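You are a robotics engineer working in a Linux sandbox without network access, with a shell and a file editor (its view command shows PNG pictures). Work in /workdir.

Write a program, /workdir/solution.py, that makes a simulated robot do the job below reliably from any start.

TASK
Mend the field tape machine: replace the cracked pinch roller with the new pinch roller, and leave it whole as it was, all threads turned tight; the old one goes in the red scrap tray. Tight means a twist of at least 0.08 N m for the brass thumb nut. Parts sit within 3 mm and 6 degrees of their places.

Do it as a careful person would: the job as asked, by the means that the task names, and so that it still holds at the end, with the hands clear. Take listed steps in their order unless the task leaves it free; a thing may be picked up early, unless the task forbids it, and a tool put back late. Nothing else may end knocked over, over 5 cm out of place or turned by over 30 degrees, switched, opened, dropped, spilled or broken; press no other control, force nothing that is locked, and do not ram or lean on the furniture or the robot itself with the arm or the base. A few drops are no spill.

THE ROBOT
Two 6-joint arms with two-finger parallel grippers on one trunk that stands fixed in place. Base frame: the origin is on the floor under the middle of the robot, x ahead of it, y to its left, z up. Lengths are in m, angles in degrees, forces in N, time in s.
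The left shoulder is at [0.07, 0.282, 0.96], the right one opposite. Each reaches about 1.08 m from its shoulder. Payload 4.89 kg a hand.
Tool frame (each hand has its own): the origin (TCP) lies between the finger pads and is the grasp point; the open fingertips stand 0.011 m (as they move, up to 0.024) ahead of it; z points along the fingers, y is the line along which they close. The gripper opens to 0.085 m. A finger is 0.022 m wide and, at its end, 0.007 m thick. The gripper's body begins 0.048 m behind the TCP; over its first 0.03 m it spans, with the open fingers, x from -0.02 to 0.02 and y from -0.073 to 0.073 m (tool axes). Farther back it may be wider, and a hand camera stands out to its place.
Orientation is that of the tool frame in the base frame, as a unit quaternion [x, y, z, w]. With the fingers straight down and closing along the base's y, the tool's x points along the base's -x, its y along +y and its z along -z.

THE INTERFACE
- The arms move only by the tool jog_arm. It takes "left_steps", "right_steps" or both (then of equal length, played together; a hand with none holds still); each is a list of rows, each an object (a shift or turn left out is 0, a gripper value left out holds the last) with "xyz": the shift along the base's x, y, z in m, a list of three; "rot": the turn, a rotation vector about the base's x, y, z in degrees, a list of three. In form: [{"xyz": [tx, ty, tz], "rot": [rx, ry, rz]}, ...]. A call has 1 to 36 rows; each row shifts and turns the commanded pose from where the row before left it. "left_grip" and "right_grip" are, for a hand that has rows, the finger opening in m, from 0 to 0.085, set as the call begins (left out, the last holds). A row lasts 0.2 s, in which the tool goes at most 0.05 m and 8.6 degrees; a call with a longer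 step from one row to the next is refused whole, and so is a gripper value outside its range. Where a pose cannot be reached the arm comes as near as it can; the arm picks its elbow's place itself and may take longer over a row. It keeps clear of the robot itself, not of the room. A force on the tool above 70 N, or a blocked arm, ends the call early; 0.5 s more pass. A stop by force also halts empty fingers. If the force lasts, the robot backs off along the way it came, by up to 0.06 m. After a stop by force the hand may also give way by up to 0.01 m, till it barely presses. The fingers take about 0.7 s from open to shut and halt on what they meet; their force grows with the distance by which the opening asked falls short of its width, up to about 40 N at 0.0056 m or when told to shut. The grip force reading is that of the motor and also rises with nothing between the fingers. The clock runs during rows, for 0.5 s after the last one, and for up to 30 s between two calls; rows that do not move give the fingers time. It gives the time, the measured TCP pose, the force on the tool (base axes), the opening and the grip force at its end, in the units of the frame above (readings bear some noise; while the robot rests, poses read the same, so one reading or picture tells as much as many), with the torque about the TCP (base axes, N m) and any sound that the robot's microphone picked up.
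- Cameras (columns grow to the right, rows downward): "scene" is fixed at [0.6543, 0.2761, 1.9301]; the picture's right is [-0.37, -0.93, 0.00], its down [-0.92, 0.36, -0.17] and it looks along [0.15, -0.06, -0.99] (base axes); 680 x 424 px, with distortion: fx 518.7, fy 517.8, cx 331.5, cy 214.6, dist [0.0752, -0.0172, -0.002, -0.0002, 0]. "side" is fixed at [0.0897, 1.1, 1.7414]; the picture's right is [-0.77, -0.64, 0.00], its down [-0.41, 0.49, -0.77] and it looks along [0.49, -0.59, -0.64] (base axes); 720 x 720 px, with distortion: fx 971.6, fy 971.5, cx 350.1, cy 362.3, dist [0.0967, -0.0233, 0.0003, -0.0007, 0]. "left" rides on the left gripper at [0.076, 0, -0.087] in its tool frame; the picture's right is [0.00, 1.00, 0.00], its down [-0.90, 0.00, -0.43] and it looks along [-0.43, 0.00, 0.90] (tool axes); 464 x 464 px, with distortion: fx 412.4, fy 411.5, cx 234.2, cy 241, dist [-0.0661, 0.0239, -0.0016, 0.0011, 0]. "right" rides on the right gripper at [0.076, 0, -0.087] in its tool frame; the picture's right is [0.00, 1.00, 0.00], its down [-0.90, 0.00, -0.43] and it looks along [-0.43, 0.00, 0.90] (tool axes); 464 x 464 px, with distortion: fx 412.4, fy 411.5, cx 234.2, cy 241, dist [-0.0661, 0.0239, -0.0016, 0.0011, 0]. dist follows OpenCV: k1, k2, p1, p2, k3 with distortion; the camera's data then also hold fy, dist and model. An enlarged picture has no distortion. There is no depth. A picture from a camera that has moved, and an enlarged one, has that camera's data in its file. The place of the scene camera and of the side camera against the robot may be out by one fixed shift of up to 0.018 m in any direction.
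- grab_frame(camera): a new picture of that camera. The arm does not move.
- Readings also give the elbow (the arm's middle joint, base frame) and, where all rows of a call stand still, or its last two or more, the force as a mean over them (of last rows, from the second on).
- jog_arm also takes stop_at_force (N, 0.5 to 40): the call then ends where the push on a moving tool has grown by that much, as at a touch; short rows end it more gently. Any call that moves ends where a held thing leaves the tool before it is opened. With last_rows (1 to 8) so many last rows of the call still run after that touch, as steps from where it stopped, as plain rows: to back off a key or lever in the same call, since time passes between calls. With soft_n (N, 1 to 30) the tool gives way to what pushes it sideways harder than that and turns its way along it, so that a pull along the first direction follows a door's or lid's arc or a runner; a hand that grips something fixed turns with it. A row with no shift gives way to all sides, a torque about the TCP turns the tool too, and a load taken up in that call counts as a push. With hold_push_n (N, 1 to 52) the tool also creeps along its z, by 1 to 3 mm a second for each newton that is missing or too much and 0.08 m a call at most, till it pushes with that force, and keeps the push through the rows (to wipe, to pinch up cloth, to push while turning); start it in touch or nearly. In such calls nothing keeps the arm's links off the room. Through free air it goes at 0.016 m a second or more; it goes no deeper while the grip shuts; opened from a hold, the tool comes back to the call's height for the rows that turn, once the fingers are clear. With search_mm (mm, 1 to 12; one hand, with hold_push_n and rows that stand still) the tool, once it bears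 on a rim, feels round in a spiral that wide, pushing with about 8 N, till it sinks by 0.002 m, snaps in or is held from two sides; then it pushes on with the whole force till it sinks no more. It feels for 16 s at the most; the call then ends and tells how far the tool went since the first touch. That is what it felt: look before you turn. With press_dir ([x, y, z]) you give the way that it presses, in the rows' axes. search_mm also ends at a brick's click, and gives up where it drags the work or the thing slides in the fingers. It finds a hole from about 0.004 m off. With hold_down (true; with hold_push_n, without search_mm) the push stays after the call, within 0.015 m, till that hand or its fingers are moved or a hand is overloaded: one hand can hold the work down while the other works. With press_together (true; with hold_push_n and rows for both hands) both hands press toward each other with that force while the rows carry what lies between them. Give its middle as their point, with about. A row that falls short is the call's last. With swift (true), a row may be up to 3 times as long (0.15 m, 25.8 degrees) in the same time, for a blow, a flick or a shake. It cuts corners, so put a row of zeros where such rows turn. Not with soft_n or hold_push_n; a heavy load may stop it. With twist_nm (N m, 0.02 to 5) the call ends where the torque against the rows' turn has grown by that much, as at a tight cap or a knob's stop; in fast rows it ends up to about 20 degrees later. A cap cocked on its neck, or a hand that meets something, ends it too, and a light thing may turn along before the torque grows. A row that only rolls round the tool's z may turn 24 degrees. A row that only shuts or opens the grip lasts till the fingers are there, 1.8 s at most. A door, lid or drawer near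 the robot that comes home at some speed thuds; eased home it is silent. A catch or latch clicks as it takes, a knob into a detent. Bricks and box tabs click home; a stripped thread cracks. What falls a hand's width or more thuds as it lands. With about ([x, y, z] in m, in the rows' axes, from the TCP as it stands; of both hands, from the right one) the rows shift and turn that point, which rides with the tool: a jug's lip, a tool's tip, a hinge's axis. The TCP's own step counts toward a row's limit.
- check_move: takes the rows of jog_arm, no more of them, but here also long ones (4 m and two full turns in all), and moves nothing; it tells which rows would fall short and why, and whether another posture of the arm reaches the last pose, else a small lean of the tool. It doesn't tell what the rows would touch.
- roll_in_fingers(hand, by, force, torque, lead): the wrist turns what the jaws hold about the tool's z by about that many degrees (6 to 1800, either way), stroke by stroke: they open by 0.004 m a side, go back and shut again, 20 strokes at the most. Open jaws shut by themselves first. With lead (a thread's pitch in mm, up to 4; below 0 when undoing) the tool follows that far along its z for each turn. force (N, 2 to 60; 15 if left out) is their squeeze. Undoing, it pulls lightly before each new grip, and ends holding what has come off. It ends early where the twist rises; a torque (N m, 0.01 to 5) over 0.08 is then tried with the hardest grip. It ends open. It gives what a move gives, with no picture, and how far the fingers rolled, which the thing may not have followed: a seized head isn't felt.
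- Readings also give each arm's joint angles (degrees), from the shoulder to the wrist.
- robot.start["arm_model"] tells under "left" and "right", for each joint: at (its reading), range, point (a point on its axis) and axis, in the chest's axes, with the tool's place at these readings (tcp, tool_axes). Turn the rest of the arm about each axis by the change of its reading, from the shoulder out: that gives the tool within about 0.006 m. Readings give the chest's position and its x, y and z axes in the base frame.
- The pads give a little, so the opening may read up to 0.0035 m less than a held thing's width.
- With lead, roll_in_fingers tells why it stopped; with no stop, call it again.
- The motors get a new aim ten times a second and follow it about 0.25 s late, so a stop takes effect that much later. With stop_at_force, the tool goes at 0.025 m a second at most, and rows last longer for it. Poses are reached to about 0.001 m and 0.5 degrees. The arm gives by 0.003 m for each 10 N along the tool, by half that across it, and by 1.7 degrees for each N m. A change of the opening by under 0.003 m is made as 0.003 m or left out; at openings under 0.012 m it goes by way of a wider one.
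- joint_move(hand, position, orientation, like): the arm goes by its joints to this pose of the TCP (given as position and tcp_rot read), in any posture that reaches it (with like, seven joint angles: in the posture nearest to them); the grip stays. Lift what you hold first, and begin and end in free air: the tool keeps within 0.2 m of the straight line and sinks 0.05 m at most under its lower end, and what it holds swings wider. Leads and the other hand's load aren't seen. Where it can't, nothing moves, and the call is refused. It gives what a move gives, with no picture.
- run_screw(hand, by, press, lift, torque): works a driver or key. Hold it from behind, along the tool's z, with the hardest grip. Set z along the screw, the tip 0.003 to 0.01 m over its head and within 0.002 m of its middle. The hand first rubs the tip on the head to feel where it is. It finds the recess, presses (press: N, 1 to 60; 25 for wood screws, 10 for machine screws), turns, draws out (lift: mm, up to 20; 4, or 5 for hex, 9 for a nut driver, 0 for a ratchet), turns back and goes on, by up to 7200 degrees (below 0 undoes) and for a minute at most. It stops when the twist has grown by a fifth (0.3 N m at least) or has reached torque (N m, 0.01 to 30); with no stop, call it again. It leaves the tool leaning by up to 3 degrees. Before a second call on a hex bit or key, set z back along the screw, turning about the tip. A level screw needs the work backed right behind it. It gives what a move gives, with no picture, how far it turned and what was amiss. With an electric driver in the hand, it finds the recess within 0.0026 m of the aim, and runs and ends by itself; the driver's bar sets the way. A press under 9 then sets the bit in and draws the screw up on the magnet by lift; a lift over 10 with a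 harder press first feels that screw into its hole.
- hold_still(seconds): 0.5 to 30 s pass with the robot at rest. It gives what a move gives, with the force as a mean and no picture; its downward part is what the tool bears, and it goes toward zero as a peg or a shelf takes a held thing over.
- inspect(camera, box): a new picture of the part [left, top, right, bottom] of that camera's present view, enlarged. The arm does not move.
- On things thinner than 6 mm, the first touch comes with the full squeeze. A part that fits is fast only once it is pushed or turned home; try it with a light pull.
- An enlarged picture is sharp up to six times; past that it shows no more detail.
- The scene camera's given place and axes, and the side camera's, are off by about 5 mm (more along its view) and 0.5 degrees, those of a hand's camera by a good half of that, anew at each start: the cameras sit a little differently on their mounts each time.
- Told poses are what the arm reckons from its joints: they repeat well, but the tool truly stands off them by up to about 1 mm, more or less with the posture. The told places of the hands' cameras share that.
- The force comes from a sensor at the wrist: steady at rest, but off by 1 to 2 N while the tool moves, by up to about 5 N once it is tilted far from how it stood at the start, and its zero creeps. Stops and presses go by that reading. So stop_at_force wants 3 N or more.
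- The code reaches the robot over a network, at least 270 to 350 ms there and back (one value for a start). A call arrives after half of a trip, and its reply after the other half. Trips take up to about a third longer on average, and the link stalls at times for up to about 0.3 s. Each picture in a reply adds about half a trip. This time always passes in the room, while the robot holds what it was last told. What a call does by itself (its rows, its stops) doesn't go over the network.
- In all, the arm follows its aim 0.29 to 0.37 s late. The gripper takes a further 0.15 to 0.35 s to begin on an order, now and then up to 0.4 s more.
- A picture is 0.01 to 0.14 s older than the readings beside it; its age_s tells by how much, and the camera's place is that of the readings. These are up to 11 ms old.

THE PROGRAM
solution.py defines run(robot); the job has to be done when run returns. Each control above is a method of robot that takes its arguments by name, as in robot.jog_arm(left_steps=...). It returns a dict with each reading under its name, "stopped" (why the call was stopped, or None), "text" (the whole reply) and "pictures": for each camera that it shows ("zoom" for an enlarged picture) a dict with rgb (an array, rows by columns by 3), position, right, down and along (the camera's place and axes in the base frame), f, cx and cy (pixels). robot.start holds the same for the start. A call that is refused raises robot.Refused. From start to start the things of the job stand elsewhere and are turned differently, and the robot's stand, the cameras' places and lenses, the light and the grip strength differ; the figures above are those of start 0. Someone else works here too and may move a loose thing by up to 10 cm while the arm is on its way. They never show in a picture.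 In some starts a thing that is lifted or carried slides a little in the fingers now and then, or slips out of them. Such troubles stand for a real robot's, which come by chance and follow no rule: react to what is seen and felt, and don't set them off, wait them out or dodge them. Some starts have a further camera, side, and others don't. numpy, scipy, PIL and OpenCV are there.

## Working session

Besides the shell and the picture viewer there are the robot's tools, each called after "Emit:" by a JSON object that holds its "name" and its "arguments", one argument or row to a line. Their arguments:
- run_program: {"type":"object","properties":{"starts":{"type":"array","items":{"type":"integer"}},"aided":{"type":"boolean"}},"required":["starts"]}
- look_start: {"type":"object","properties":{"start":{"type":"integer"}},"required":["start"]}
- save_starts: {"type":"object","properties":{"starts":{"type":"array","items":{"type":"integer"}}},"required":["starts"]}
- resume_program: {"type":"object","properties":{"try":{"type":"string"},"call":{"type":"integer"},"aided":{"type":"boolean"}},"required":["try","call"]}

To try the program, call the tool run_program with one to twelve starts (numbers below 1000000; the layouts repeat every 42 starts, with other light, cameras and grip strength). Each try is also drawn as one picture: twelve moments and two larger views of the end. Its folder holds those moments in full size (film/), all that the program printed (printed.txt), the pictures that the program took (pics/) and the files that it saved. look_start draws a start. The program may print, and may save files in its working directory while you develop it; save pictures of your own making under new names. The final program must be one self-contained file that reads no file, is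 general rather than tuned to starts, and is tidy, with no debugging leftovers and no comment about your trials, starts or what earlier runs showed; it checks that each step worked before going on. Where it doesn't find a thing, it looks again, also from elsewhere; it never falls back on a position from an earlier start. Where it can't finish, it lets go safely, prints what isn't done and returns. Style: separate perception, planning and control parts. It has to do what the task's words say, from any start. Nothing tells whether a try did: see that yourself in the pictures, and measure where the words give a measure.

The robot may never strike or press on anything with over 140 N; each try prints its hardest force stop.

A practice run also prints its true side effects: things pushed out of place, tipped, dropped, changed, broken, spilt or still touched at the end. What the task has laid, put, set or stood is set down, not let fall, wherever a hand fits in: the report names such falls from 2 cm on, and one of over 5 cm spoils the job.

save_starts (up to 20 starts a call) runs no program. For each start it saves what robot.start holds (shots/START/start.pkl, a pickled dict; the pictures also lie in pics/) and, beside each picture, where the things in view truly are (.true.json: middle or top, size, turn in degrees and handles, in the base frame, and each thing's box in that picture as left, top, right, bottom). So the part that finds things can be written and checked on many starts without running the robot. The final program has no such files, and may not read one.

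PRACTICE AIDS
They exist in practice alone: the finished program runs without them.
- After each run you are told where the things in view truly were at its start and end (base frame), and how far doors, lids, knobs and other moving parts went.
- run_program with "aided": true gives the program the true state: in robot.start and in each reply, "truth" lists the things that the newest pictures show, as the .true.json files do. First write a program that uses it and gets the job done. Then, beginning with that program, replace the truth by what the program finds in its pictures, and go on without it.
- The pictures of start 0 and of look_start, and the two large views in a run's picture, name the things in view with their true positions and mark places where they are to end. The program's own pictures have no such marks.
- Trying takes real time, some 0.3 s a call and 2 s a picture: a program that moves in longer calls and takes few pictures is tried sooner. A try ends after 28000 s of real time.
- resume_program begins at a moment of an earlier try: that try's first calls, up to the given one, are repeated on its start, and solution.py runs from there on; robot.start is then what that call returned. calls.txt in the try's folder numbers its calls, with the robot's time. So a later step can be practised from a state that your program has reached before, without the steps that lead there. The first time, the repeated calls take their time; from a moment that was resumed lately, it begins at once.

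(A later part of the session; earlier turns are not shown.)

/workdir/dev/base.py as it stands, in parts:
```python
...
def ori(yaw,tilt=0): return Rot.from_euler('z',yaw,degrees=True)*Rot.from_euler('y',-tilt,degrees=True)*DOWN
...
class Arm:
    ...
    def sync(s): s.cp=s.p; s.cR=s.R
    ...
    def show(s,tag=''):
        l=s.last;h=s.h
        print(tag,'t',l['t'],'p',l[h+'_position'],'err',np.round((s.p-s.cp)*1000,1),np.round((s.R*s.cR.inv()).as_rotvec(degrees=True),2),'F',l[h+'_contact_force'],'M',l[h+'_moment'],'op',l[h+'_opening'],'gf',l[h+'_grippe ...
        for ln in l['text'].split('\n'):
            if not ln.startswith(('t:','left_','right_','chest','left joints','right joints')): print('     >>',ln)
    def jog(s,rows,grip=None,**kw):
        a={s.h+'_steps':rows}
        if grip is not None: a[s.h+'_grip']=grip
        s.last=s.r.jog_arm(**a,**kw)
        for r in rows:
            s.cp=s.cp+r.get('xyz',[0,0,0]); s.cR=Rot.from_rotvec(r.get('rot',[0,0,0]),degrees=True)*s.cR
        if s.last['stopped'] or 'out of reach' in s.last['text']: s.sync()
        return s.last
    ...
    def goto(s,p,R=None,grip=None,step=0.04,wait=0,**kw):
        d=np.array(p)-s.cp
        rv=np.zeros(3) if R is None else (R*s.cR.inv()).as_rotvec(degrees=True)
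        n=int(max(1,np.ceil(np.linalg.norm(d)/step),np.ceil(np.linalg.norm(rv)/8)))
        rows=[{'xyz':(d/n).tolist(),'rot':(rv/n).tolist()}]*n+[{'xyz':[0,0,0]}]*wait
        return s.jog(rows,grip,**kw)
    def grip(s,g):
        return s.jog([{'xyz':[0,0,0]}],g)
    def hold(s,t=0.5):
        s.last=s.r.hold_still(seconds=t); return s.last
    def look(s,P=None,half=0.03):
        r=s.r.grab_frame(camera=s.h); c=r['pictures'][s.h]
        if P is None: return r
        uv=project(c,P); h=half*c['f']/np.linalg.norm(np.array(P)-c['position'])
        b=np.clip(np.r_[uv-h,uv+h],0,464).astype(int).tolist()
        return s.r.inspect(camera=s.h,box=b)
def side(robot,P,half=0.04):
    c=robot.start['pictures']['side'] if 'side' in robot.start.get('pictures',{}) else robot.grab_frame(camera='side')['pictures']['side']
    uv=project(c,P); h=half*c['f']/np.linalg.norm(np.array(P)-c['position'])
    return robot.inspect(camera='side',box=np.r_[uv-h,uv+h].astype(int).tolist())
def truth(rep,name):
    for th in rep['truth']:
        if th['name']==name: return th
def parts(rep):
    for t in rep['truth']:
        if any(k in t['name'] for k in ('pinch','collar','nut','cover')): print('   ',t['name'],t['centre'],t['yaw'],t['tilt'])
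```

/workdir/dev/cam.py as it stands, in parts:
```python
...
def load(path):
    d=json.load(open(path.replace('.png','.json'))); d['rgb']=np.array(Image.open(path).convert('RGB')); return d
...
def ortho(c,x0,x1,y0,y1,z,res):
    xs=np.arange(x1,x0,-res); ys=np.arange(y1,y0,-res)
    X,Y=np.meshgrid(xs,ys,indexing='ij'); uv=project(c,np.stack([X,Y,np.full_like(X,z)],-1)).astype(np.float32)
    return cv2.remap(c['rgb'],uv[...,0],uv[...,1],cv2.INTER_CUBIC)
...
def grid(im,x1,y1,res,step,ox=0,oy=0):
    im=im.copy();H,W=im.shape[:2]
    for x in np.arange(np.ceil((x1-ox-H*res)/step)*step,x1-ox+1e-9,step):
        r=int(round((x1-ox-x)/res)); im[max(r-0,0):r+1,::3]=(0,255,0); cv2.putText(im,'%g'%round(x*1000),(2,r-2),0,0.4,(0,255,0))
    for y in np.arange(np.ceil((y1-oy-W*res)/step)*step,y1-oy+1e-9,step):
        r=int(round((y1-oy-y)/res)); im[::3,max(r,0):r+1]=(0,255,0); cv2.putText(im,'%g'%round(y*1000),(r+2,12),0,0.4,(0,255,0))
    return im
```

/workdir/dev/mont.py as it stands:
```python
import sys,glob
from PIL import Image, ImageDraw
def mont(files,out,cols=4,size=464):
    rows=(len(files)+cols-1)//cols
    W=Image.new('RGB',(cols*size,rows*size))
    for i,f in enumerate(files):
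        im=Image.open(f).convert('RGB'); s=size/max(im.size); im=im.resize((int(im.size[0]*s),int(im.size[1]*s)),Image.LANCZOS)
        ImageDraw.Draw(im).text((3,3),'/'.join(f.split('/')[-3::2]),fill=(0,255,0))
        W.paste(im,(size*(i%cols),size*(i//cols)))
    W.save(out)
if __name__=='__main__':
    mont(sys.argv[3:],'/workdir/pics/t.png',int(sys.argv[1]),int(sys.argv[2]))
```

View /workdir/pics/t.png

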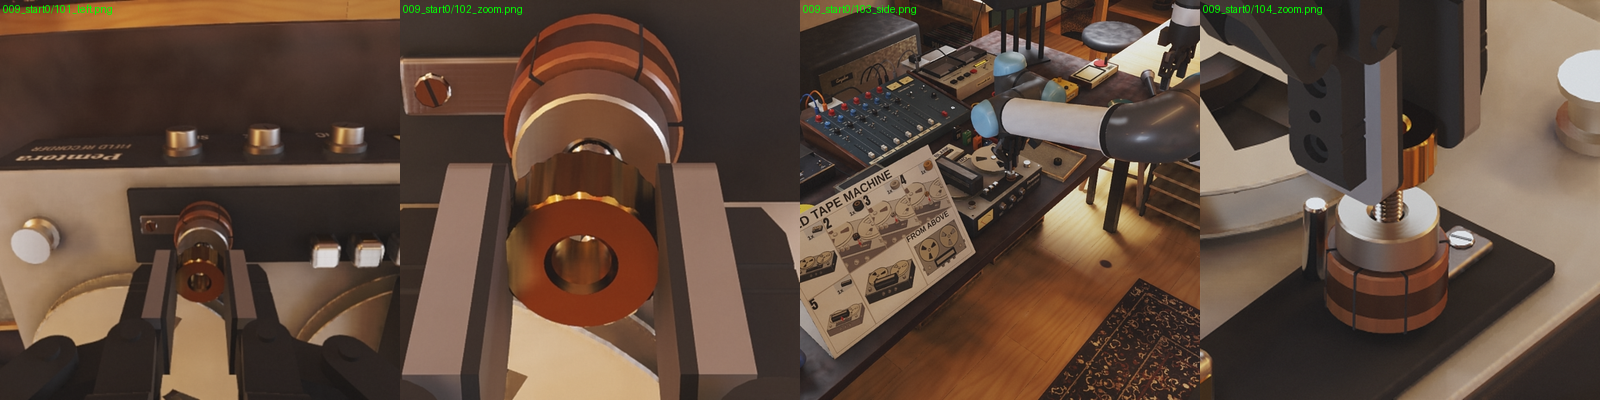

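```bash
cd /workdir; ls runs dev; cat dev/base.py | sed -n 1,200p | head -90; cat runs/009_start0/calls.txt | tail -20
```

```text
dev:
base.py
cam.py
e1.py
e2.py
e3.py
e4.py
e5.py
kin.py
mont.py

runs:
004_start25
005_start0
006_start0
007_start0
008_start0
009_start0
import numpy as np, pickle, time, cv2
from scipy.spatial.transform import Rotation as Rot
DOWN = Rot.from_quat([0,1,0,0])
def ori(yaw,tilt=0): return Rot.from_euler('z',yaw,degrees=True)*Rot.from_euler('y',-tilt,degrees=True)*DOWN
def project(c,P):
    P=np.asarray(P,float); Rm=np.array([c['right'],c['down'],c['along']],float)
    q=(P-np.array(c['position']))@Rm.T
    x=q[...,0]/q[...,2]; y=q[...,1]/q[...,2]
    if c.get('dist') is not None:
        k1,k2,p1,p2,k3=c['dist']; r2=x*x+y*y; g=1+k1*r2+k2*r2*r2+k3*r2**3
        x,y=x*g+2*p1*x*y+p2*(r2+2*x*x), y*g+p1*(r2+2*y*y)+2*p2*x*y
    return np.stack([c['f']*x+c['cx'],c.get('fy',c['f'])*y+c['cy']],-1)
class Arm:
    def __init__(s, robot, hand):
        s.r=robot; s.h=hand; s.last=robot.start; s.sync()
    def sync(s): s.cp=s.p; s.cR=s.R
    @property
    def p(s): return np.array(s.last[s.h+'_position'])
    @property
    def R(s): return Rot.from_quat(s.last[s.h+'_tcp_rot'])
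    @property
    def F(s): return np.array(s.last[s.h+'_contact_force'])
    def show(s,tag=''):
        l=s.last;h=s.h
        print(tag,'t',l['t'],'p',l[h+'_position'],'err',np.round((s.p-s.cp)*1000,1),np.round((s.R*s.cR.inv()).as_rotvec(degrees=True),2),'F',l[h+'_contact_force'],'M',l[h+'_moment'],'op',l[h+'_opening'],'gf',l[h+'_gripper_force'],'stop',l['stopped'])
        for ln in l['text'].split('\n'):
            if not ln.startswith(('t:','left_','right_','chest','left joints','right joints')): print('     >>',ln)
    def jog(s,rows,grip=None,**kw):
        a={s.h+'_steps':rows}
        if grip is not None: a[s.h+'_grip']=grip
        s.last=s.r.jog_arm(**a,**kw)
        for r in rows:
            s.cp=s.cp+r.get('xyz',[0,0,0]); s.cR=Rot.from_rotvec(r.get('rot',[0,0,0]),degrees=True)*s.cR
        if s.last['stopped'] or 'out of reach' in s.last['text']: s.sync()
        return s.last
    def fine(s,p,R=None,tol=0.00025):
        p=np.array(p); R=s.cR if R is None else R
        s.goto(p,R,wait=3,step=0.01)
        for i in range(4):
            e=p-s.p
            if np.abs(e).max()<tol: break
            s.jog([{'xyz':(e+[0,0,0.003]).tolist(),'rot':(R*s.R.inv()).as_rotvec(degrees=True).tolist()},{},{'xyz':[0,0,-0.003]},{},{},{}])
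            print('   fine',np.round(e*1000,2),'->',np.round((p-s.p)*1000,2))
    def goto(s,p,R=None,grip=None,step=0.04,wait=0,**kw):
        d=np.array(p)-s.cp
        rv=np.zeros(3) if R is None else (R*s.cR.inv()).as_rotvec(degrees=True)
        n=int(max(1,np.ceil(np.linalg.norm(d)/step),np.ceil(np.linalg.norm(rv)/8)))
        rows=[{'xyz':(d/n).tolist(),'rot':(rv/n).tolist()}]*n+[{'xyz':[0,0,0]}]*wait
        return s.jog(rows,grip,**kw)
    def grip(s,g):
        return s.jog([{'xyz':[0,0,0]}],g)
    def hold(s,t=0.5):
        s.last=s.r.hold_still(seconds=t); return s.last
    def look(s,P=None,half=0.03):
        r=s.r.grab_frame(camera=s.h); c=r['pictures'][s.h]
        if P is None: return r
        uv=project(c,P); h=half*c['f']/np.linalg.norm(np.array(P)-c['position'])
        b=np.clip(np.r_[uv-h,uv+h],0,464).astype(int).tolist()
        return s.r.inspect(camera=s.h,box=b)
def side(robot,P,half=0.04):
    c=robot.start['pictures']['side'] if 'side' in robot.start.get('pictures',{}) else robot.grab_frame(camera='side')['pictures']['side']
    uv=project(c,P); h=half*c['f']/np.linalg.norm(np.array(P)-c['position'])
    return robot.inspect(camera='side',box=np.r_[uv-h,uv+h].astype(int).tolist())
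def truth(rep,name):
    for th in rep['truth']:
        if th['name']==name: return th
def parts(rep):
    for t in rep['truth']:
        if any(k in t['name'] for k in ('pinch','collar','nut','cover')): print('   ',t['name'],t['centre'],t['yaw'],t['tilt'])
60 115.2 s grab_frame
61 115.7 s inspect
62 117.7 s jog_arm
63 119.0 s hold_still
64 164.4 s roll_in_fingers
65 164.7 s grab_frame
66 203.4 s roll_in_fingers
67 203.8 s grab_frame
68 242.1 s roll_in_fingers
69 242.4 s grab_frame
70 281.2 s roll_in_fingers
71 281.5 s grab_frame
72 320.6 s roll_in_fingers
73 320.9 s grab_frame
74 356.9 s roll_in_fingers
75 357.2 s grab_frame
76 357.7 s grab_frame
77 358.2 s inspect
78 358.7 s grab_frame
79 359.2 s inspect
```

```bash
cd /workdir; python3 - <<'EOF'
import sys; sys.path.insert(0,'dev')
from cam import *
ims=[]
for f,z in (('051_left',0.83),('054_left',0.83),('013_left',0.8435),('013_left',0.875)):
    c=load(f'runs/008_start0/pics/{f}.png'); print(c['position'],c['along'])
    t=[0.811,0.205]
    im=ortho(c,t[0]-.06,t[0]+.18,t[1]-.18,t[1]+.18,z,0.0004)[:600,:900]
    ims.append(grid(im,t[0]+.18,t[1]+.18,0.0004,0.02,t[0],t[1]))
Image.fromarray(np.vstack([np.hstack(ims[i:i+2]) for i in (0,2)])).save('pics/t.png')
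EOF
cat runs/008_start0/pics/061_zoom.json
```

```text
[0.7771, 0.204, 1.1023] [0.1845, 0.0009, -0.9828]
[0.7772, 0.149, 1.0524] [0.1843, 0.0008, -0.9829]
[0.7772, 0.2043, 1.1031] [0.1784, -0.0025, -0.984]
[0.7772, 0.2043, 1.1031] [0.1784, -0.0025, -0.984]
{"position": [0.8062, 0.0927, 0.9903], "right": [-1.0, 0.007, 0.0018], "down": [0.0071, 0.9038, 0.4278], "along": [0.0013, 0.4279, -0.9038], "f": 1314.6, "cx": 248.9, "cy": 73.5, "age_s": 0.043}
```

View /workdir/pics/t.png

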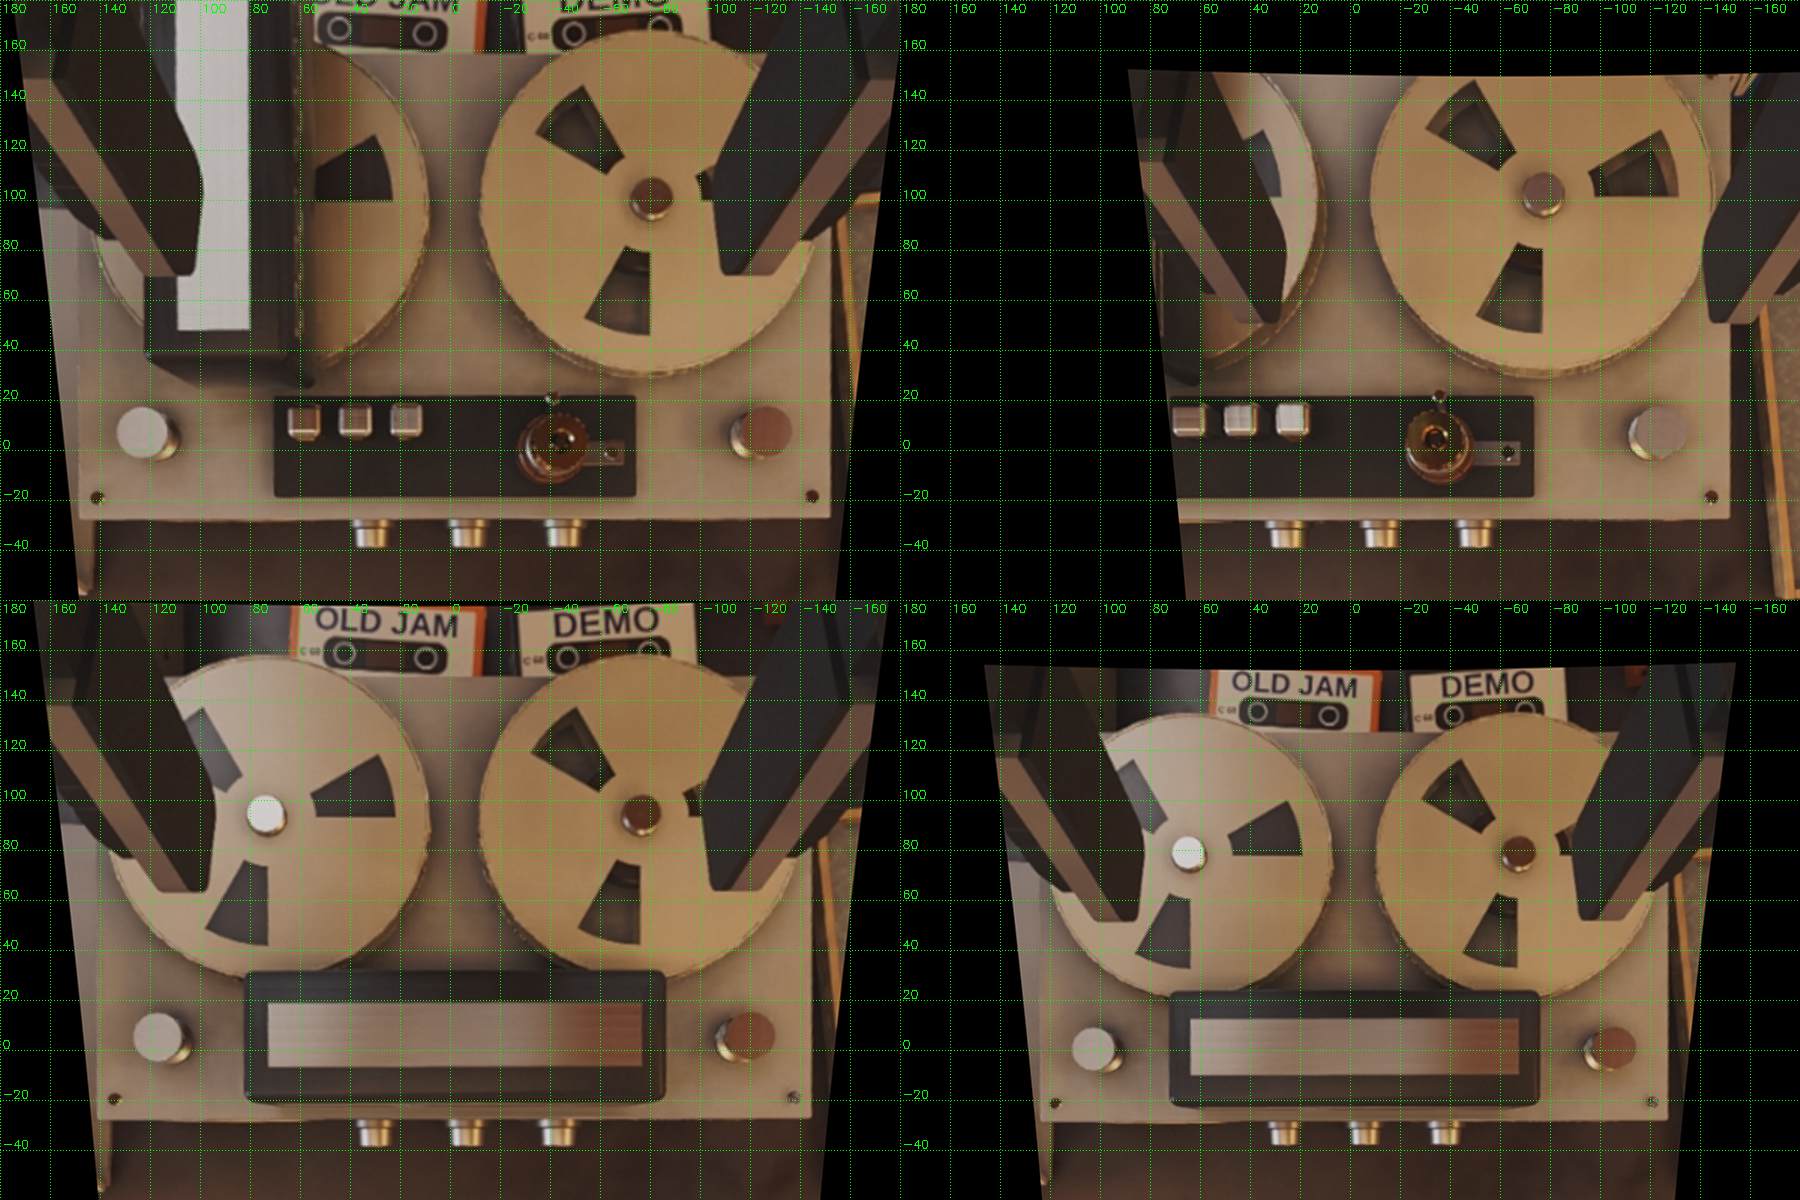

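```bash
cd /workdir; cat > dev/e6.py <<'EOF'
def run(robot):
    L=Arm(robot,'left')
    S=np.array([0.808,0.169,0.869]); C=np.array([0.811,0.205,0])
    def setdown(xy,z,R,op):
        L.goto([xy[0],xy[1],L.cp[2]],R,wait=1)
        L.goto([xy[0],xy[1],z+0.006],wait=3); L.show()
        L.goto([xy[0],xy[1],z-0.004],step=0.001,stop_at_force=3); L.show('touch')
        L.grip(op); L.show('open')
    L.goto(L.p+[0,0,0.006],ori(0),wait=2); L.show()
    setdown(C+[-0.011,0.052,0],0.859,ori(0),0.029)
    parts(L.look(C+[-0.011,0.052,0.843],0.025))
    L.goto(L.cp+[0,0,0.045])
    L.goto([0.808,0.169,0.905],grip=0.032,wait=3); L.look(S-[0,0,.01],0.025)
    L.goto([0.808,0.169,0.877],step=0.01,wait=3); L.show(); L.grip(0); L.show('collar'); L.look(S-[0,0,.01],0.025)
    L.goto([0.808,0.169,0.902],step=0.002,wait=2); L.show(); parts(L.look(S+[0,0,.015],0.025))
    setdown(C+[-0.011,0.012,0],0.859,ori(0),0.031)
    parts(L.look(C+[-0.011,0.012,0.841],0.025))
    L.goto(L.cp+[0,0,0.045])
    L.goto([0.808,0.169,0.905],grip=0.036,wait=3); L.look(S-[0,0,.018],0.025)
    L.goto([0.808,0.169,0.864],step=0.01,wait=3); L.show(); L.grip(0); L.show('roller'); L.look(S-[0,0,.018],0.025)
    for i in range(3):
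        L.jog([{'xyz':[0,0,0.002]}]*2); L.show()
    L.goto([0.808,0.169,0.903],step=0.002,wait=2); L.show(); parts(L.look(S+[0,0,.02],0.025))
    L.goto([0.79,0.0,0.903],wait=1)
    setdown([0.79,-0.012],0.788,ori(0),0.036)
    parts(L.look([0.79,-0.012,0.775],0.025))
    L.goto(L.cp+[0,0,0.12],wait=3); L.look([0.80,-0.04,0.775],0.06)
    L.goto([0.808,0.169,0.91],ori(0),wait=3); L.look(S-[0,0,0.01],0.025); side(robot,S-[0,0,0.02])
    L.goto([0.808,0.169,0.90],ori(90),wait=3); L.look(S-[0,0,0.01],0.025)
    L.goto([0.808,0.169,0.91],ori(0),wait=3)
    L.goto([0.79,0.0,0.91],wait=1)
    L.goto([0.806,-0.063,0.83],ori(-30),wait=3); L.look([0.806,-0.063,0.775],0.025)
    L.goto([0.806,-0.063,0.788],step=0.01,wait=3); L.show(); L.grip(0); L.show('new roller'); L.look([0.806,-0.063,0.775],0.025)
    L.goto([0.80,-0.03,0.905],step=0.02)
    L.goto([0.808,0.169,0.905],ori(0),wait=3); L.show(); parts(L.look(S+[0,0,.02],0.025))
EOF
cat dev/base.py dev/e6.py > solution.py
```

```text
(no output)
```

Emit:
{"name": "resume_program", "arguments": {
  "try": "009_start0",
  "call": 74,
  "aided": true
}}

```text
start 0: the program ran to its end; ended at 452 s after 69 calls; force stops 0; side effects: field roller is still touched; picture: runs/010_start0/film.png
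truly, at the start (base frame, m): new pinch roller middle [0.806, -0.063, 0.768], turned -49.0 degrees; head cover middle [0.811, 0.205, 0.853], turned -90.0 degrees; red scrap tray top [0.865, -0.21, 0.759], turned -90.0 degrees
truly, at the end (base frame, m): new pinch roller middle [0.807, 0.168, 0.884], turned -19.0 degrees; roller collar middle [0.799, 0.216, 0.838], turned -92.0 degrees; brass thumb nut middle [0.8, 0.257, 0.839], turned -73.0 degrees; head cover middle [0.906, 0.28, 0.866], turned -180.0 degrees; cracked pinch roller middle [0.79, -0.013, 0.771], turned -89.0 degrees; red scrap tray top [0.865, -0.21, 0.759], turned -90.0 degrees; field tape machine middle [0.869, 0.205, 0.811], turned -90.0 degrees; cassette middle [1.02, 0.125, 0.761], turned -86.0 degrees; cassette middle [1.02, 0.24, 0.761], turned -94.0 degrees; block battery middle [1.01, 0.028, 0.779], turned -85.0 degrees; spare roller tray middle [0.849, -0.066, 0.761], turned -84.0 degrees; block battery middle [1.055, 0.028, 0.779], turned -86.0 degrees; cassette middle [1.1, 0.125, 0.761], turned -86.0 degrees; cassette middle [1.1, 0.24, 0.761], turned -93.0 degrees; tape eraser erase button middle [1.028, 0.42, 0.83], slid to -0.0 (shut 0.0, open 0.004); block battery middle [1.1, 0.028, 0.779], turned -87.0 degrees
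truly, parts that move: tape eraser erase button slides from 0 (shut) to 4 (open) mm: -0 at the start, -0 to -0 on the way, -0 at the end; battery tester test button slides from 0 (shut) to 4 (open) mm: -0 at the start, -0 to -0 on the way, -0 at the end
f 39.8 stop None
 t 400.8 p [0.8083, 0.1695, 0.8674] err [ 0.3  0.5 -0.6] [0. 0. 0.] F [0.2, 0.4, -0.4] M [-0.06, 0.0, -0.01] op 0.0249 gf 39.9 stop None
 t 402.2 p [0.8081, 0.1695, 0.872] err [ 0.1  0.5 -0. ] [0. 0. 0.] F [0.0, -0.3, -0.7] M [0.02, -0.04, -0.02] op 0.0249 gf 40.1 stop None
 t 403.5 p [0.8083, 0.1697, 0.8759] err [ 0.3  0.7 -0.1] [0. 0. 0.] F [0.0, 0.1, -0.9] M [-0.01, -0.05, -0.01] op 0.0249 gf 39.9 stop None
 t 407.7 p [0.8083, 0.1697, 0.9027] err [ 0.3  0.7 -0.3] [0. 0. 0.] F [-0.1, 0.2, -0.9] M [-0.03, -0.05, -0.01] op 0.0249 gf 39.8 stop None
    new pinch roller [0.806, -0.063, 0.768] -49.0 0
    roller collar [0.799, 0.216, 0.838] -92.0 0
    brass thumb nut [0.8, 0.257, 0.839] -73.0 0
    head cover [0.906, 0.28, 0.866] -180.0 0
    cracked pinch roller [0.808, 0.169, 0.882] -89.0 1
 t 414.4 p [0.7907, -0.0114, 0.7943] err [0.7 0.6 0.3] [ 0.23 -0.11  0.11] F [-0.2, -0.3, 2.4] M [0.07, 0.01, 0.0] op 0.0249 gf 39.8 stop None
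touch t 416.1 p [0.7907, -0.0113, 0.7943] err [0. 0. 0.] [0. 0. 0.] F [0.6, -0.3, 0.0] M [0.02, -0.02, -0.01] op 0.0249 gf 39.7 stop stopped in row 4 (left hand): the force on the tool changed by as much as was asked; the commanded pose now lies on the row's line, as far along as the tool got
     >> stopped in row 4 (left hand): the force on the tool changed by as much as was asked; the commanded pose now lies on the row's line, as far along as the tool got
open t 417.6 p [0.7907, -0.0113, 0.7943] err [0. 0. 0.] [0. 0. 0.] F [0.3, 0.0, -0.4] M [0.01, 0.0, 0.0] op 0.0356 gf 0.2 stop None
    new pinch roller [0.806, -0.063, 0.768] -49.0 0
    roller collar [0.799, 0.216, 0.838] -92.0 0
    brass thumb nut [0.8, 0.257, 0.839] -73.0 0
    head cover [0.906, 0.28, 0.866] -180.0 0
    cracked pinch roller [0.79, -0.013, 0.771] -89.0 15
 t 443.7 p [0.8054, -0.0635, 0.7881] err [-0.6 -0.5  0.1] [-0.08  0.14 -0.13] F [0.3, 0.0, 0.1] M [-0.02, -0.01, 0.01] op 0.0356 gf 0.1 stop None
new roller t 445.2 p [0.8054, -0.0635, 0.7882] err [-0.6 -0.5  0.2] [-0.19  0.17 -0.13] F [0.3, 0.0, 0.0] M [-0.03, 0.0, 0.01] op 0.0249 gf 40.1 stop None
 t 451.2 p [0.8075, 0.1686, 0.9043] err [-0.5 -0.4 -0.7] [ 0.11  0.11 -0.23] F [0.3, 0.0, -0.6] M [-0.03, 0.0, 0.01] op 0.0249 gf 39.9 stop None
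    new pinch roller [0.807, 0.168, 0.884] -19.0 0
    roller collar [0.799, 0.216, 0.838] -92.0 0
    brass thumb nut [0.8, 0.257, 0.839] -73.0 0
    head cover [0.906, 0.28, 0.866] -180.0 0
    cracked pinch roller [0.79, -0.013, 0.771] -89.0 15
```

```bash
cd /workdir; d=$(ls -d runs/* | tail -1); cat $d/printed.txt | grep -v '>> stopped in' | cut -c1-170; tail -3 $d/calls.txt; python3 dev/mont.py 5 390 $(ls $d/pics/*zoom.png | tail -16)
```

```text
 t 358.6 p [0.8085, 0.1697, 0.9032] err [0.  0.1 0.2] [ 0.11 -0.11  0.11] F [0.2, 0.3, -1.1] M [-0.05, -0.01, -0.01] op 0.0185 gf 39.6 stop None
 t 362.1 p [0.7998, 0.2573, 0.8651] err [-0.2  0.3  0.1] [ 0.11 -0.11  0.11] F [0.3, 0.3, 0.0] M [-0.06, 0.0, 0.0] op 0.0185 gf 40.5 stop None
touch t 364.6 p [0.7995, 0.2574, 0.861] err [0. 0. 0.] [0. 0. 0.] F [0.2, 0.2, 0.2] M [-0.03, 0.0, 0.0] op 0.0185 gf 39.3 stop stopped in row 8 (left hand): the force on 
open t 366.2 p [0.7995, 0.2574, 0.861] err [0. 0. 0.] [0. 0. 0.] F [0.4, 0.3, -0.2] M [-0.06, 0.03, 0.01] op 0.0293 gf 0.1 stop None
    new pinch roller [0.806, -0.063, 0.768] -49.0 0
    roller collar [0.808, 0.169, 0.855] -90.0 0
    brass thumb nut [0.8, 0.257, 0.839] -73.0 0
    head cover [0.906, 0.28, 0.866] -180.0 0
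    cracked pinch roller [0.808, 0.169, 0.844] -90.0 0
 t 374.0 p [0.8086, 0.1683, 0.8774] err [ 0.6 -0.7  0.4] [0. 0. 0.] F [0.1, 0.1, -0.3] M [-0.02, 0.0, 0.0] op 0.0323 gf 0.0 stop None
collar t 375.5 p [0.8086, 0.1686, 0.8775] err [ 0.6 -0.4  0.5] [0.11 0.   0.  ] F [0.5, 1.2, -0.5] M [-0.05, 0.01, 0.01] op 0.0209 gf 40.1 stop None
 t 380.5 p [0.8085, 0.1684, 0.9019] err [ 0.5 -0.6 -0.1] [0. 0. 0.] F [0.2, 0.1, -0.5] M [-0.03, 0.01, 0.0] op 0.0209 gf 40.3 stop None
    new pinch roller [0.806, -0.063, 0.768] -49.0 0
    roller collar [0.808, 0.168, 0.88] -91.0 0
    brass thumb nut [0.8, 0.257, 0.839] -73.0 0
    head cover [0.906, 0.28, 0.866] -180.0 0
    cracked pinch roller [0.808, 0.168, 0.844] -89.0 0
 t 384.8 p [0.7999, 0.2166, 0.8649] err [-0.1 -0.4 -0.1] [-0.23  0.11  0.11] F [0.5, 0.0, -0.4] M [0.01, 0.02, -0.01] op 0.0209 gf 40.1 stop None
touch t 387.4 p [0.8, 0.2165, 0.8602] err [0. 0. 0.] [0. 0. 0.] F [0.6, 0.1, 0.0] M [-0.03, 0.04, 0.0] op 0.0209 gf 39.9 stop stopped in row 9 (left hand): the force on t
open t 389.0 p [0.8001, 0.2166, 0.8602] err [0.1 0.1 0. ] [0. 0. 0.] F [0.5, 0.3, -0.5] M [-0.05, 0.04, -0.01] op 0.0308 gf 0.0 stop None
    new pinch roller [0.806, -0.063, 0.768] -49.0 0
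    roller collar [0.799, 0.216, 0.838] -92.0 0
    brass thumb nut [0.8, 0.257, 0.839] -73.0 0
    head cover [0.906, 0.28, 0.866] -180.0 0
    cracked pinch roller [0.808, 0.168, 0.844] -89.0 0
 t 396.9 p [0.8085, 0.1697, 0.8643] err [0.5 0.7 0.3] [0. 0. 0.] F [0.3, 0.0, 0.1] M [0.0, -0.01, -0.01] op 0.0356 gf 0.1 stop None
roller t 398.4 p [0.8085, 0.1697, 0.8644] err [0.5 0.7 0.4] [0. 0. 0.] F [0.4, -0.1, -0.2] M [0.02, 0.01, 0.0] op 0.0249 gf 39.8 stop None
 t 400.8 p [0.8083, 0.1695, 0.8674] err [ 0.3  0.5 -0.6] [0. 0. 0.] F [0.2, 0.4, -0.4] M [-0.06, 0.0, -0.01] op 0.0249 gf 39.9 stop None
 t 402.2 p [0.8081, 0.1695, 0.872] err [ 0.1  0.5 -0. ] [0. 0. 0.] F [0.0, -0.3, -0.7] M [0.02, -0.04, -0.02] op 0.0249 gf 40.1 stop None
 t 403.5 p [0.8083, 0.1697, 0.8759] err [ 0.3  0.7 -0.1] [0. 0. 0.] F [0.0, 0.1, -0.9] M [-0.01, -0.05, -0.01] op 0.0249 gf 39.9 stop None
 t 407.7 p [0.8083, 0.1697, 0.9027] err [ 0.3  0.7 -0.3] [0. 0. 0.] F [-0.1, 0.2, -0.9] M [-0.03, -0.05, -0.01] op 0.0249 gf 39.8 stop None
    new pinch roller [0.806, -0.063, 0.768] -49.0 0
    roller collar [0.799, 0.216, 0.838] -92.0 0
    brass thumb nut [0.8, 0.257, 0.839] -73.0 0
    head cover [0.906, 0.28, 0.866] -180.0 0
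    cracked pinch roller [0.808, 0.169, 0.882] -89.0 1
 t 414.4 p [0.7907, -0.0114, 0.7943] err [0.7 0.6 0.3] [ 0.23 -0.11  0.11] F [-0.2, -0.3, 2.4] M [0.07, 0.01, 0.0] op 0.0249 gf 39.8 stop None
touch t 416.1 p [0.7907, -0.0113, 0.7943] err [0. 0. 0.] [0. 0. 0.] F [0.6, -0.3, 0.0] M [0.02, -0.02, -0.01] op 0.0249 gf 39.7 stop stopped in row 4 (left hand): the for
open t 417.6 p [0.7907, -0.0113, 0.7943] err [0. 0. 0.] [0. 0. 0.] F [0.3, 0.0, -0.4] M [0.01, 0.0, 0.0] op 0.0356 gf 0.2 stop None
    new pinch roller [0.806, -0.063, 0.768] -49.0 0
    roller collar [0.799, 0.216, 0.838] -92.0 0
    brass thumb nut [0.8, 0.257, 0.839] -73.0 0
    head cover [0.906, 0.28, 0.866] -180.0 0
    cracked pinch roller [0.79, -0.013, 0.771] -89.0 15
 t 443.7 p [0.8054, -0.0635, 0.7881] err [-0.6 -0.5  0.1] [-0.08  0.14 -0.13] F [0.3, 0.0, 0.1] M [-0.02, -0.01, 0.01] op 0.0356 gf 0.1 stop None
new roller t 445.2 p [0.8054, -0.0635, 0.7882] err [-0.6 -0.5  0.2] [-0.19  0.17 -0.13] F [0.3, 0.0, 0.0] M [-0.03, 0.0, 0.01] op 0.0249 gf 40.1 stop None
 t 451.2 p [0.8075, 0.1686, 0.9043] err [-0.5 -0.4 -0.7] [ 0.11  0.11 -0.23] F [0.3, 0.0, -0.6] M [-0.03, 0.0, 0.01] op 0.0249 gf 39.9 stop None
    new pinch roller [0.807, 0.168, 0.884] -19.0 0
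    roller collar [0.799, 0.216, 0.838] -92.0 0
    brass thumb nut [0.8, 0.257, 0.839] -73.0 0
    head cover [0.906, 0.28, 0.866] -180.0 0
    cracked pinch roller [0.79, -0.013, 0.771] -89.0 15
141 451.2 s jog_arm
142 451.6 s grab_frame
143 452.1 s inspect
```

View /workdir/pics/t.png

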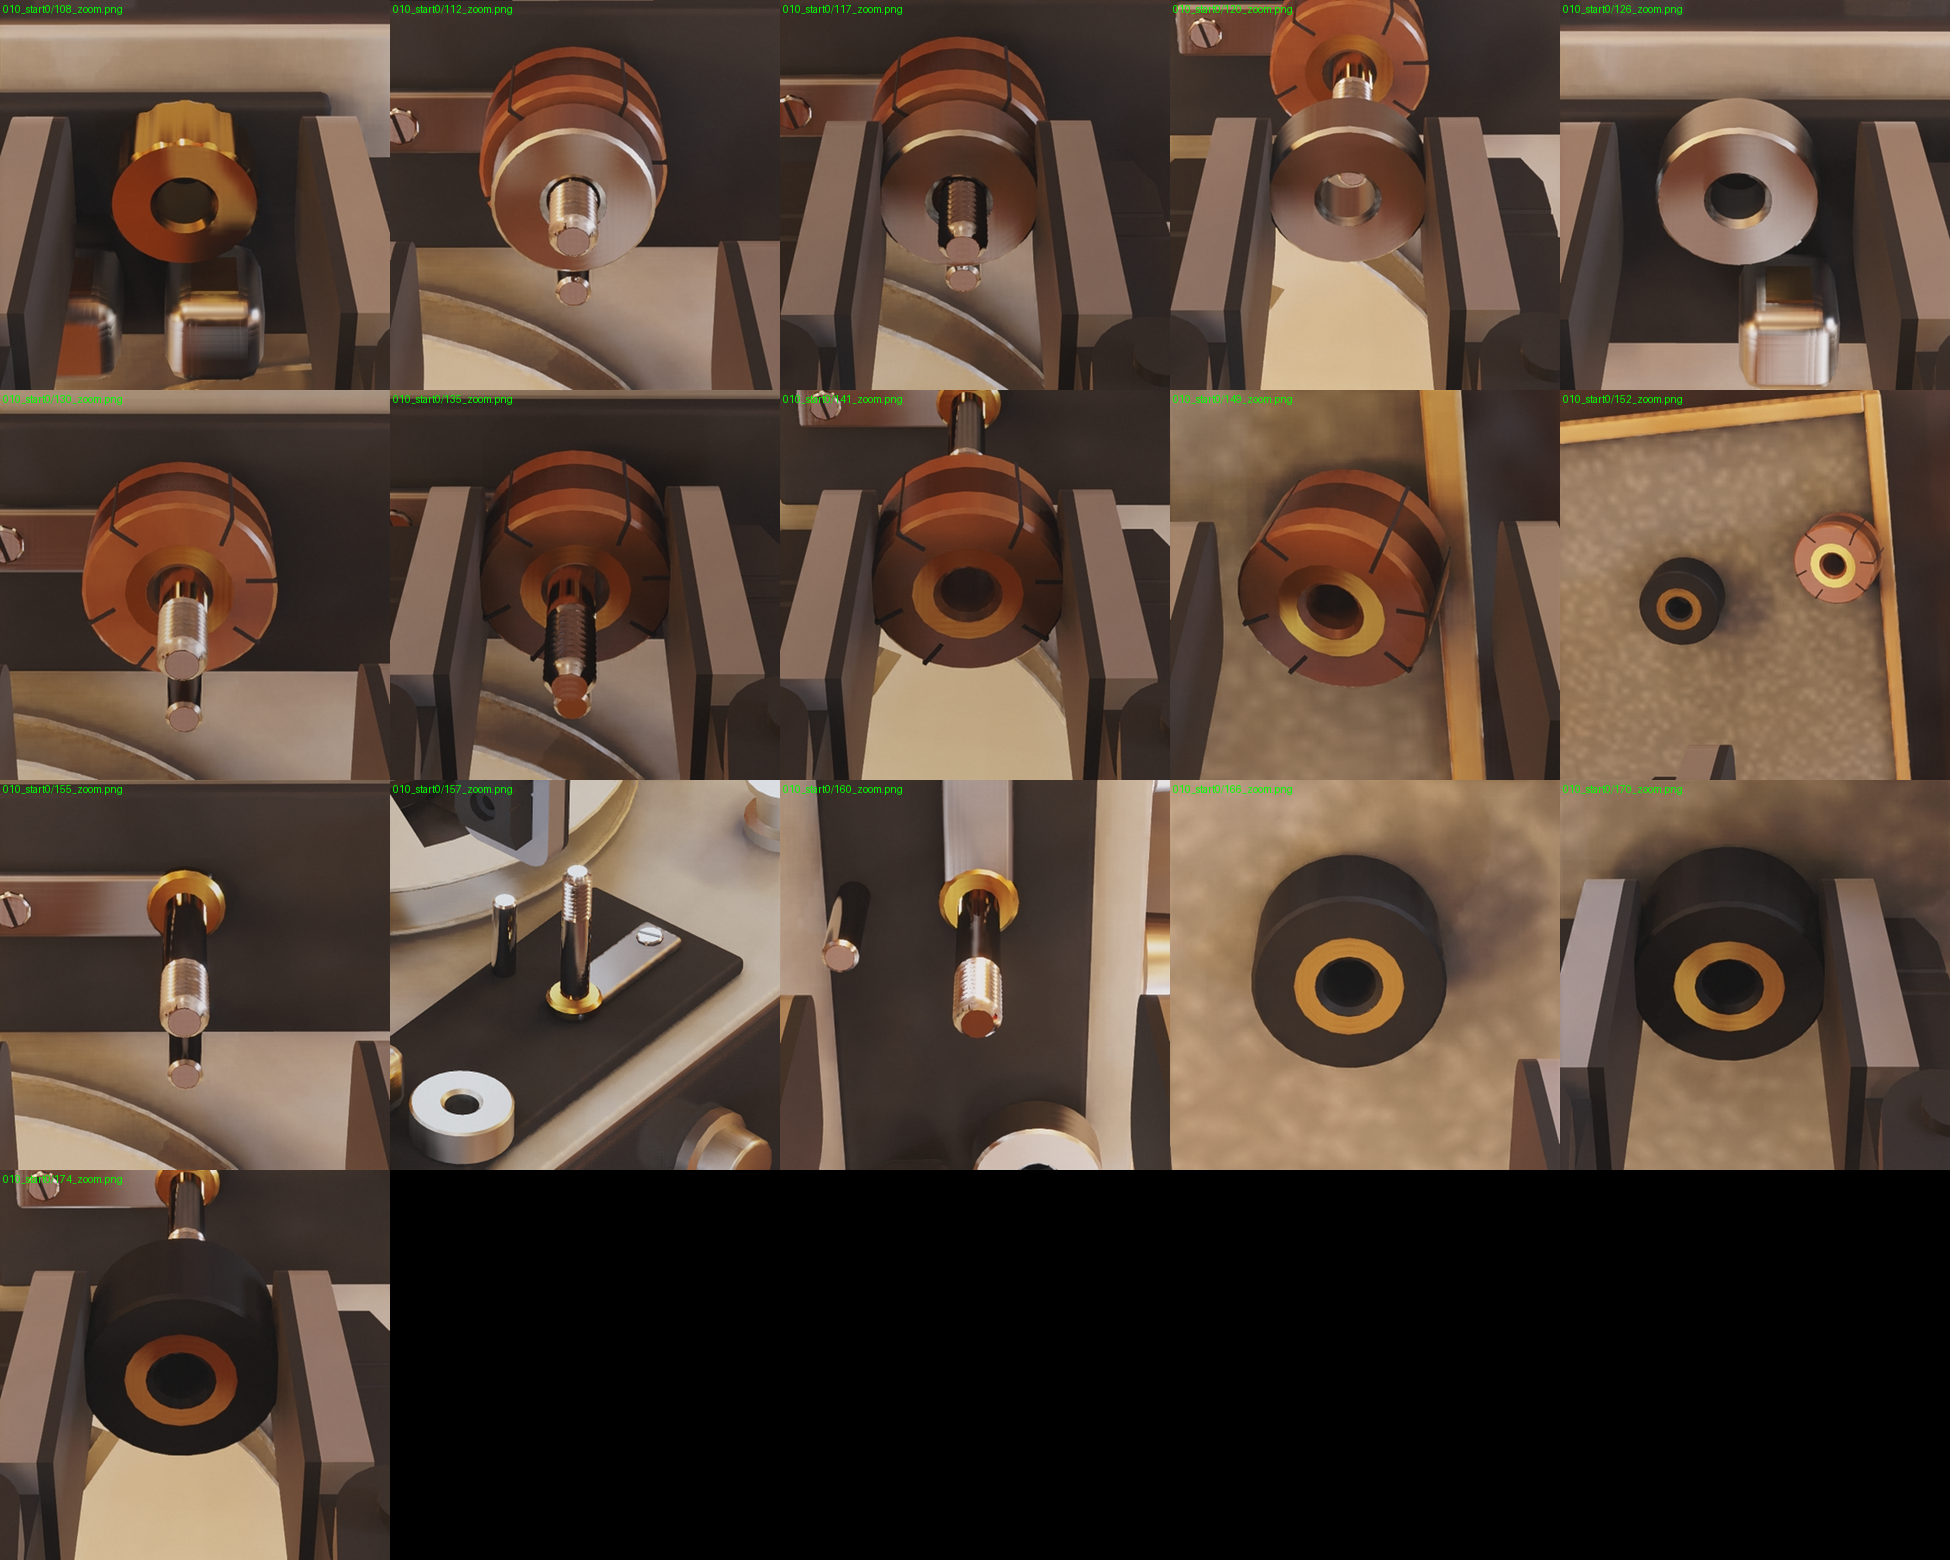

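```bash
cd /workdir; cat > dev/e7.py <<'EOF'
def run(robot):
    L=Arm(robot,'left')
    S=np.array([0.808,0.169,0.869]); C=np.array([0.811,0.205,0])
    base=np.array([0.8083,0.1693])
    for dx,dy in ((0.001,0),(0.002,0),(0.003,0),(0,0.001),(0,0.002),(-0.0015,0),(0,0)):
        L.goto([base[0]+dx,base[1]+dy,0.901],ori(0),wait=3); L.show('above %g %g'%(dx,dy))
        L.goto([base[0]+dx,base[1]+dy,0.888],step=0.002,stop_at_force=4); L.show('down')
        print('      ',truth(robot.grab_frame(camera='left'),'new pinch roller'))
        if dx or dy: L.goto(np.r_[L.cp[:2],0.901],step=0.004)
    L.goto(np.r_[L.cp[:2],0.855],step=0.002,stop_at_force=6); L.show('seat')
    L.grip(0.036); parts(L.look(S-[0,0,.018],0.025))
    L.goto(np.r_[L.cp[:2],0.905],step=0.01)
    L.goto([0.7995,0.2165,0.905],grip=0.031,wait=1); L.goto([0.7995,0.2165,0.86],step=0.01,wait=3); L.grip(0); L.show('collar')
    L.goto([0.7995,0.2165,0.905],step=0.01)
    for dx,dy in ((0.0015,0),(0,0.0015),(0,0)):
        L.goto([base[0]+dx,base[1]+dy,0.901],ori(0),wait=3); L.show('above %g %g'%(dx,dy))
        L.goto([base[0]+dx,base[1]+dy,0.888],step=0.002,stop_at_force=4); L.show('down')
        print('      ',truth(robot.grab_frame(camera='left'),'roller collar'))
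        if dx or dy: L.goto(np.r_[L.cp[:2],0.901],step=0.004)
    L.goto(np.r_[L.cp[:2],0.87],step=0.002,stop_at_force=6); L.show('seat')
    L.grip(0.031); parts(L.look(S-[0,0,.01],0.025))
    L.goto(np.r_[L.cp[:2],0.905],step=0.01)
    L.goto([0.7998,0.2572,0.905],grip=0.029,wait=1); L.goto([0.7998,0.2572,0.86],step=0.01,wait=3); L.grip(0); L.show('nut')
    L.goto([0.7998,0.2572,0.905],step=0.01)
    L.goto([base[0],base[1],0.901],ori(0),wait=3); L.show('above'); L.look(S+[0,0,.015],0.025)
    L.goto([base[0],base[1],0.88],step=0.001,stop_at_force=4); L.show('down')
    parts(L.look(S+[0,0,.005],0.025)); L.hold(); L.show()
    for i in range(10):
        L.last=robot.roll_in_fingers(hand='left',by=(360 if i<2 else 1800),lead=1.0,force=30,torque=0.15); L.sync(); L.show('roll')
        r=robot.grab_frame(camera='left'); print('   ',truth(r,'brass thumb nut'))
        if L.last['stopped']: break
    L.look(S,0.025)
EOF
cat dev/base.py dev/e7.py > solution.py
```

```text
(no output)
```

Emit:
{"name": "resume_program", "arguments": {
  "try": "010_start0",
  "call": 141,
  "aided": true
}}

```text
start 0: the program ran to its end; ended at 723 s after 73 calls; force stops 0; side effects: none; picture: runs/011_start0/film.png
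truly, at the start (base frame, m): new pinch roller middle [0.806, -0.063, 0.768], turned -49.0 degrees; head cover middle [0.811, 0.205, 0.853], turned -90.0 degrees; red scrap tray top [0.865, -0.21, 0.759], turned -90.0 degrees
truly, at the end (base frame, m): new pinch roller middle [0.808, 0.169, 0.844], turned -19.0 degrees; roller collar middle [0.808, 0.17, 0.855], turned -92.0 degrees; brass thumb nut middle [0.808, 0.169, 0.864], turned -68.0 degrees; head cover middle [0.905, 0.28, 0.866], turned -180.0 degrees; cracked pinch roller middle [0.79, -0.013, 0.771], turned -89.0 degrees; red scrap tray top [0.865, -0.21, 0.759], turned -90.0 degrees; field tape machine middle [0.869, 0.205, 0.811], turned -90.0 degrees; cassette middle [1.02, 0.125, 0.761], turned -86.0 degrees; cassette middle [1.02, 0.24, 0.761], turned -94.0 degrees; block battery middle [1.01, 0.028, 0.779], turned -85.0 degrees; spare roller tray middle [0.849, -0.066, 0.761], turned -84.0 degrees; block battery middle [1.055, 0.028, 0.779], turned -86.0 degrees; cassette middle [1.1, 0.125, 0.761], turned -86.0 degrees; cassette middle [1.1, 0.24, 0.761], turned -93.0 degrees; tape eraser erase button middle [1.028, 0.42, 0.83], slid to -0.0 (shut 0.0, open 0.004); block battery middle [1.1, 0.028, 0.779], turned -87.0 degrees
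truly, parts that move: tape eraser erase button slides from 0 (shut) to 4 (open) mm: -0 at the start, -0 to -0 on the way, -0 at the end; battery tester test button slides from 0 (shut) to 4 (open) mm: -0 at the start, -0 to -0 on the way, -0 at the end
] F [0.5, 0.8, 0.1] M [-0.1, 0.05, 0.0] op 0.018 gf 39.8 stop None
above t 541.4 p [0.8084, 0.1699, 0.9004] err [ 0.1  0.6 -0.6] [ 0.23  0.23 -0.11] F [0.3, 0.2, -0.3] M [-0.03, 0.01, -0.02] op 0.018 gf 39.7 stop None
down t 545.5 p [0.8083, 0.1694, 0.8911] err [0. 0. 0.] [0. 0. 0.] F [0.2, 0.2, -0.6] M [-0.09, 0.03, 0.0] op 0.018 gf 40.2 stop stopped in row 11 (left hand): the force on the tool changed by as much as was asked; the commanded pose now lies on the row's line, as far along as the tool got
     >> stopped in row 11 (left hand): the force on the tool changed by as much as was asked; the commanded pose now lies on the row's line, as far along as the tool got
    new pinch roller [0.808, 0.169, 0.844] -19.0 0
    roller collar [0.808, 0.17, 0.855] -92.0 0
    brass thumb nut [0.808, 0.169, 0.87] -72.0 0
    head cover [0.905, 0.28, 0.866] -180.0 0
    cracked pinch roller [0.79, -0.013, 0.771] -89.0 15
 t 547.9 p [0.8083, 0.1694, 0.8911] err [0. 0. 0.] [0. 0. 0.] F [0.3, 0.3, -0.4] M [-0.07, 0.02, 0.01] op 0.018 gf 39.7 stop None
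roll t 577.2 p [0.8083, 0.1692, 0.8904] err [0. 0. 0.] [0. 0. 0.] F [-0.1, 0.4, -0.1] M [-0.05, -0.03, 0.0] op 0.0279 gf 0.1 stop None
     >> fingers rolled: 360.0
     >> strokes: 4
    {'name': 'brass thumb nut', 'centre': [0.808, 0.169, 0.869], 'size': [0.019, 0.018, 0.01], 'yaw': -73.0, 'tilt': 0, 'foot_top_z': [0.864, 0.874]}
roll t 607.4 p [0.8074, 0.1691, 0.8896] err [0. 0. 0.] [0. 0. 0.] F [0.7, 0.3, -0.2] M [-0.03, 0.06, 0.0] op 0.0279 gf 0.0 stop None
     >> fingers rolled: 360.0
     >> strokes: 4
    {'name': 'brass thumb nut', 'centre': [0.808, 0.169, 0.868], 'size': [0.019, 0.018, 0.01], 'yaw': -72.0, 'tilt': 0, 'foot_top_z': [0.863, 0.873]}
roll t 674.0 p [0.809, 0.1701, 0.8876] err [0. 0. 0.] [0. 0. 0.] F [0.3, 0.2, -0.4] M [-0.03, 0.01, -0.02] op 0.0279 gf 0.0 stop None
     >> fingers rolled: 1060.0
     >> strokes: 7
    {'name': 'brass thumb nut', 'centre': [0.808, 0.169, 0.865], 'size': [0.019, 0.018, 0.01], 'yaw': -53.0, 'tilt': 0, 'foot_top_z': [0.86, 0.87]}
roll t 721.6 p [0.8074, 0.169, 0.887] err [0. 0. 0.] [0. 0. 0.] F [0.6, 0.2, -0.3] M [0.0, 0.06, -0.01] op 0.0279 gf 0.1 stop the twist at the wrist rose to the torque asked for
     >> fingers rolled: 367.0
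     >> strokes: 5
     >> stopped: the twist at the wrist rose to the torque asked for
    {'name': 'brass thumb nut', 'centre': [0.808, 0.169, 0.864], 'size': [0.019, 0.018, 0.01], 'yaw': -68.0, 'tilt': 0, 'foot_top_z': [0.859, 0.869]}
```

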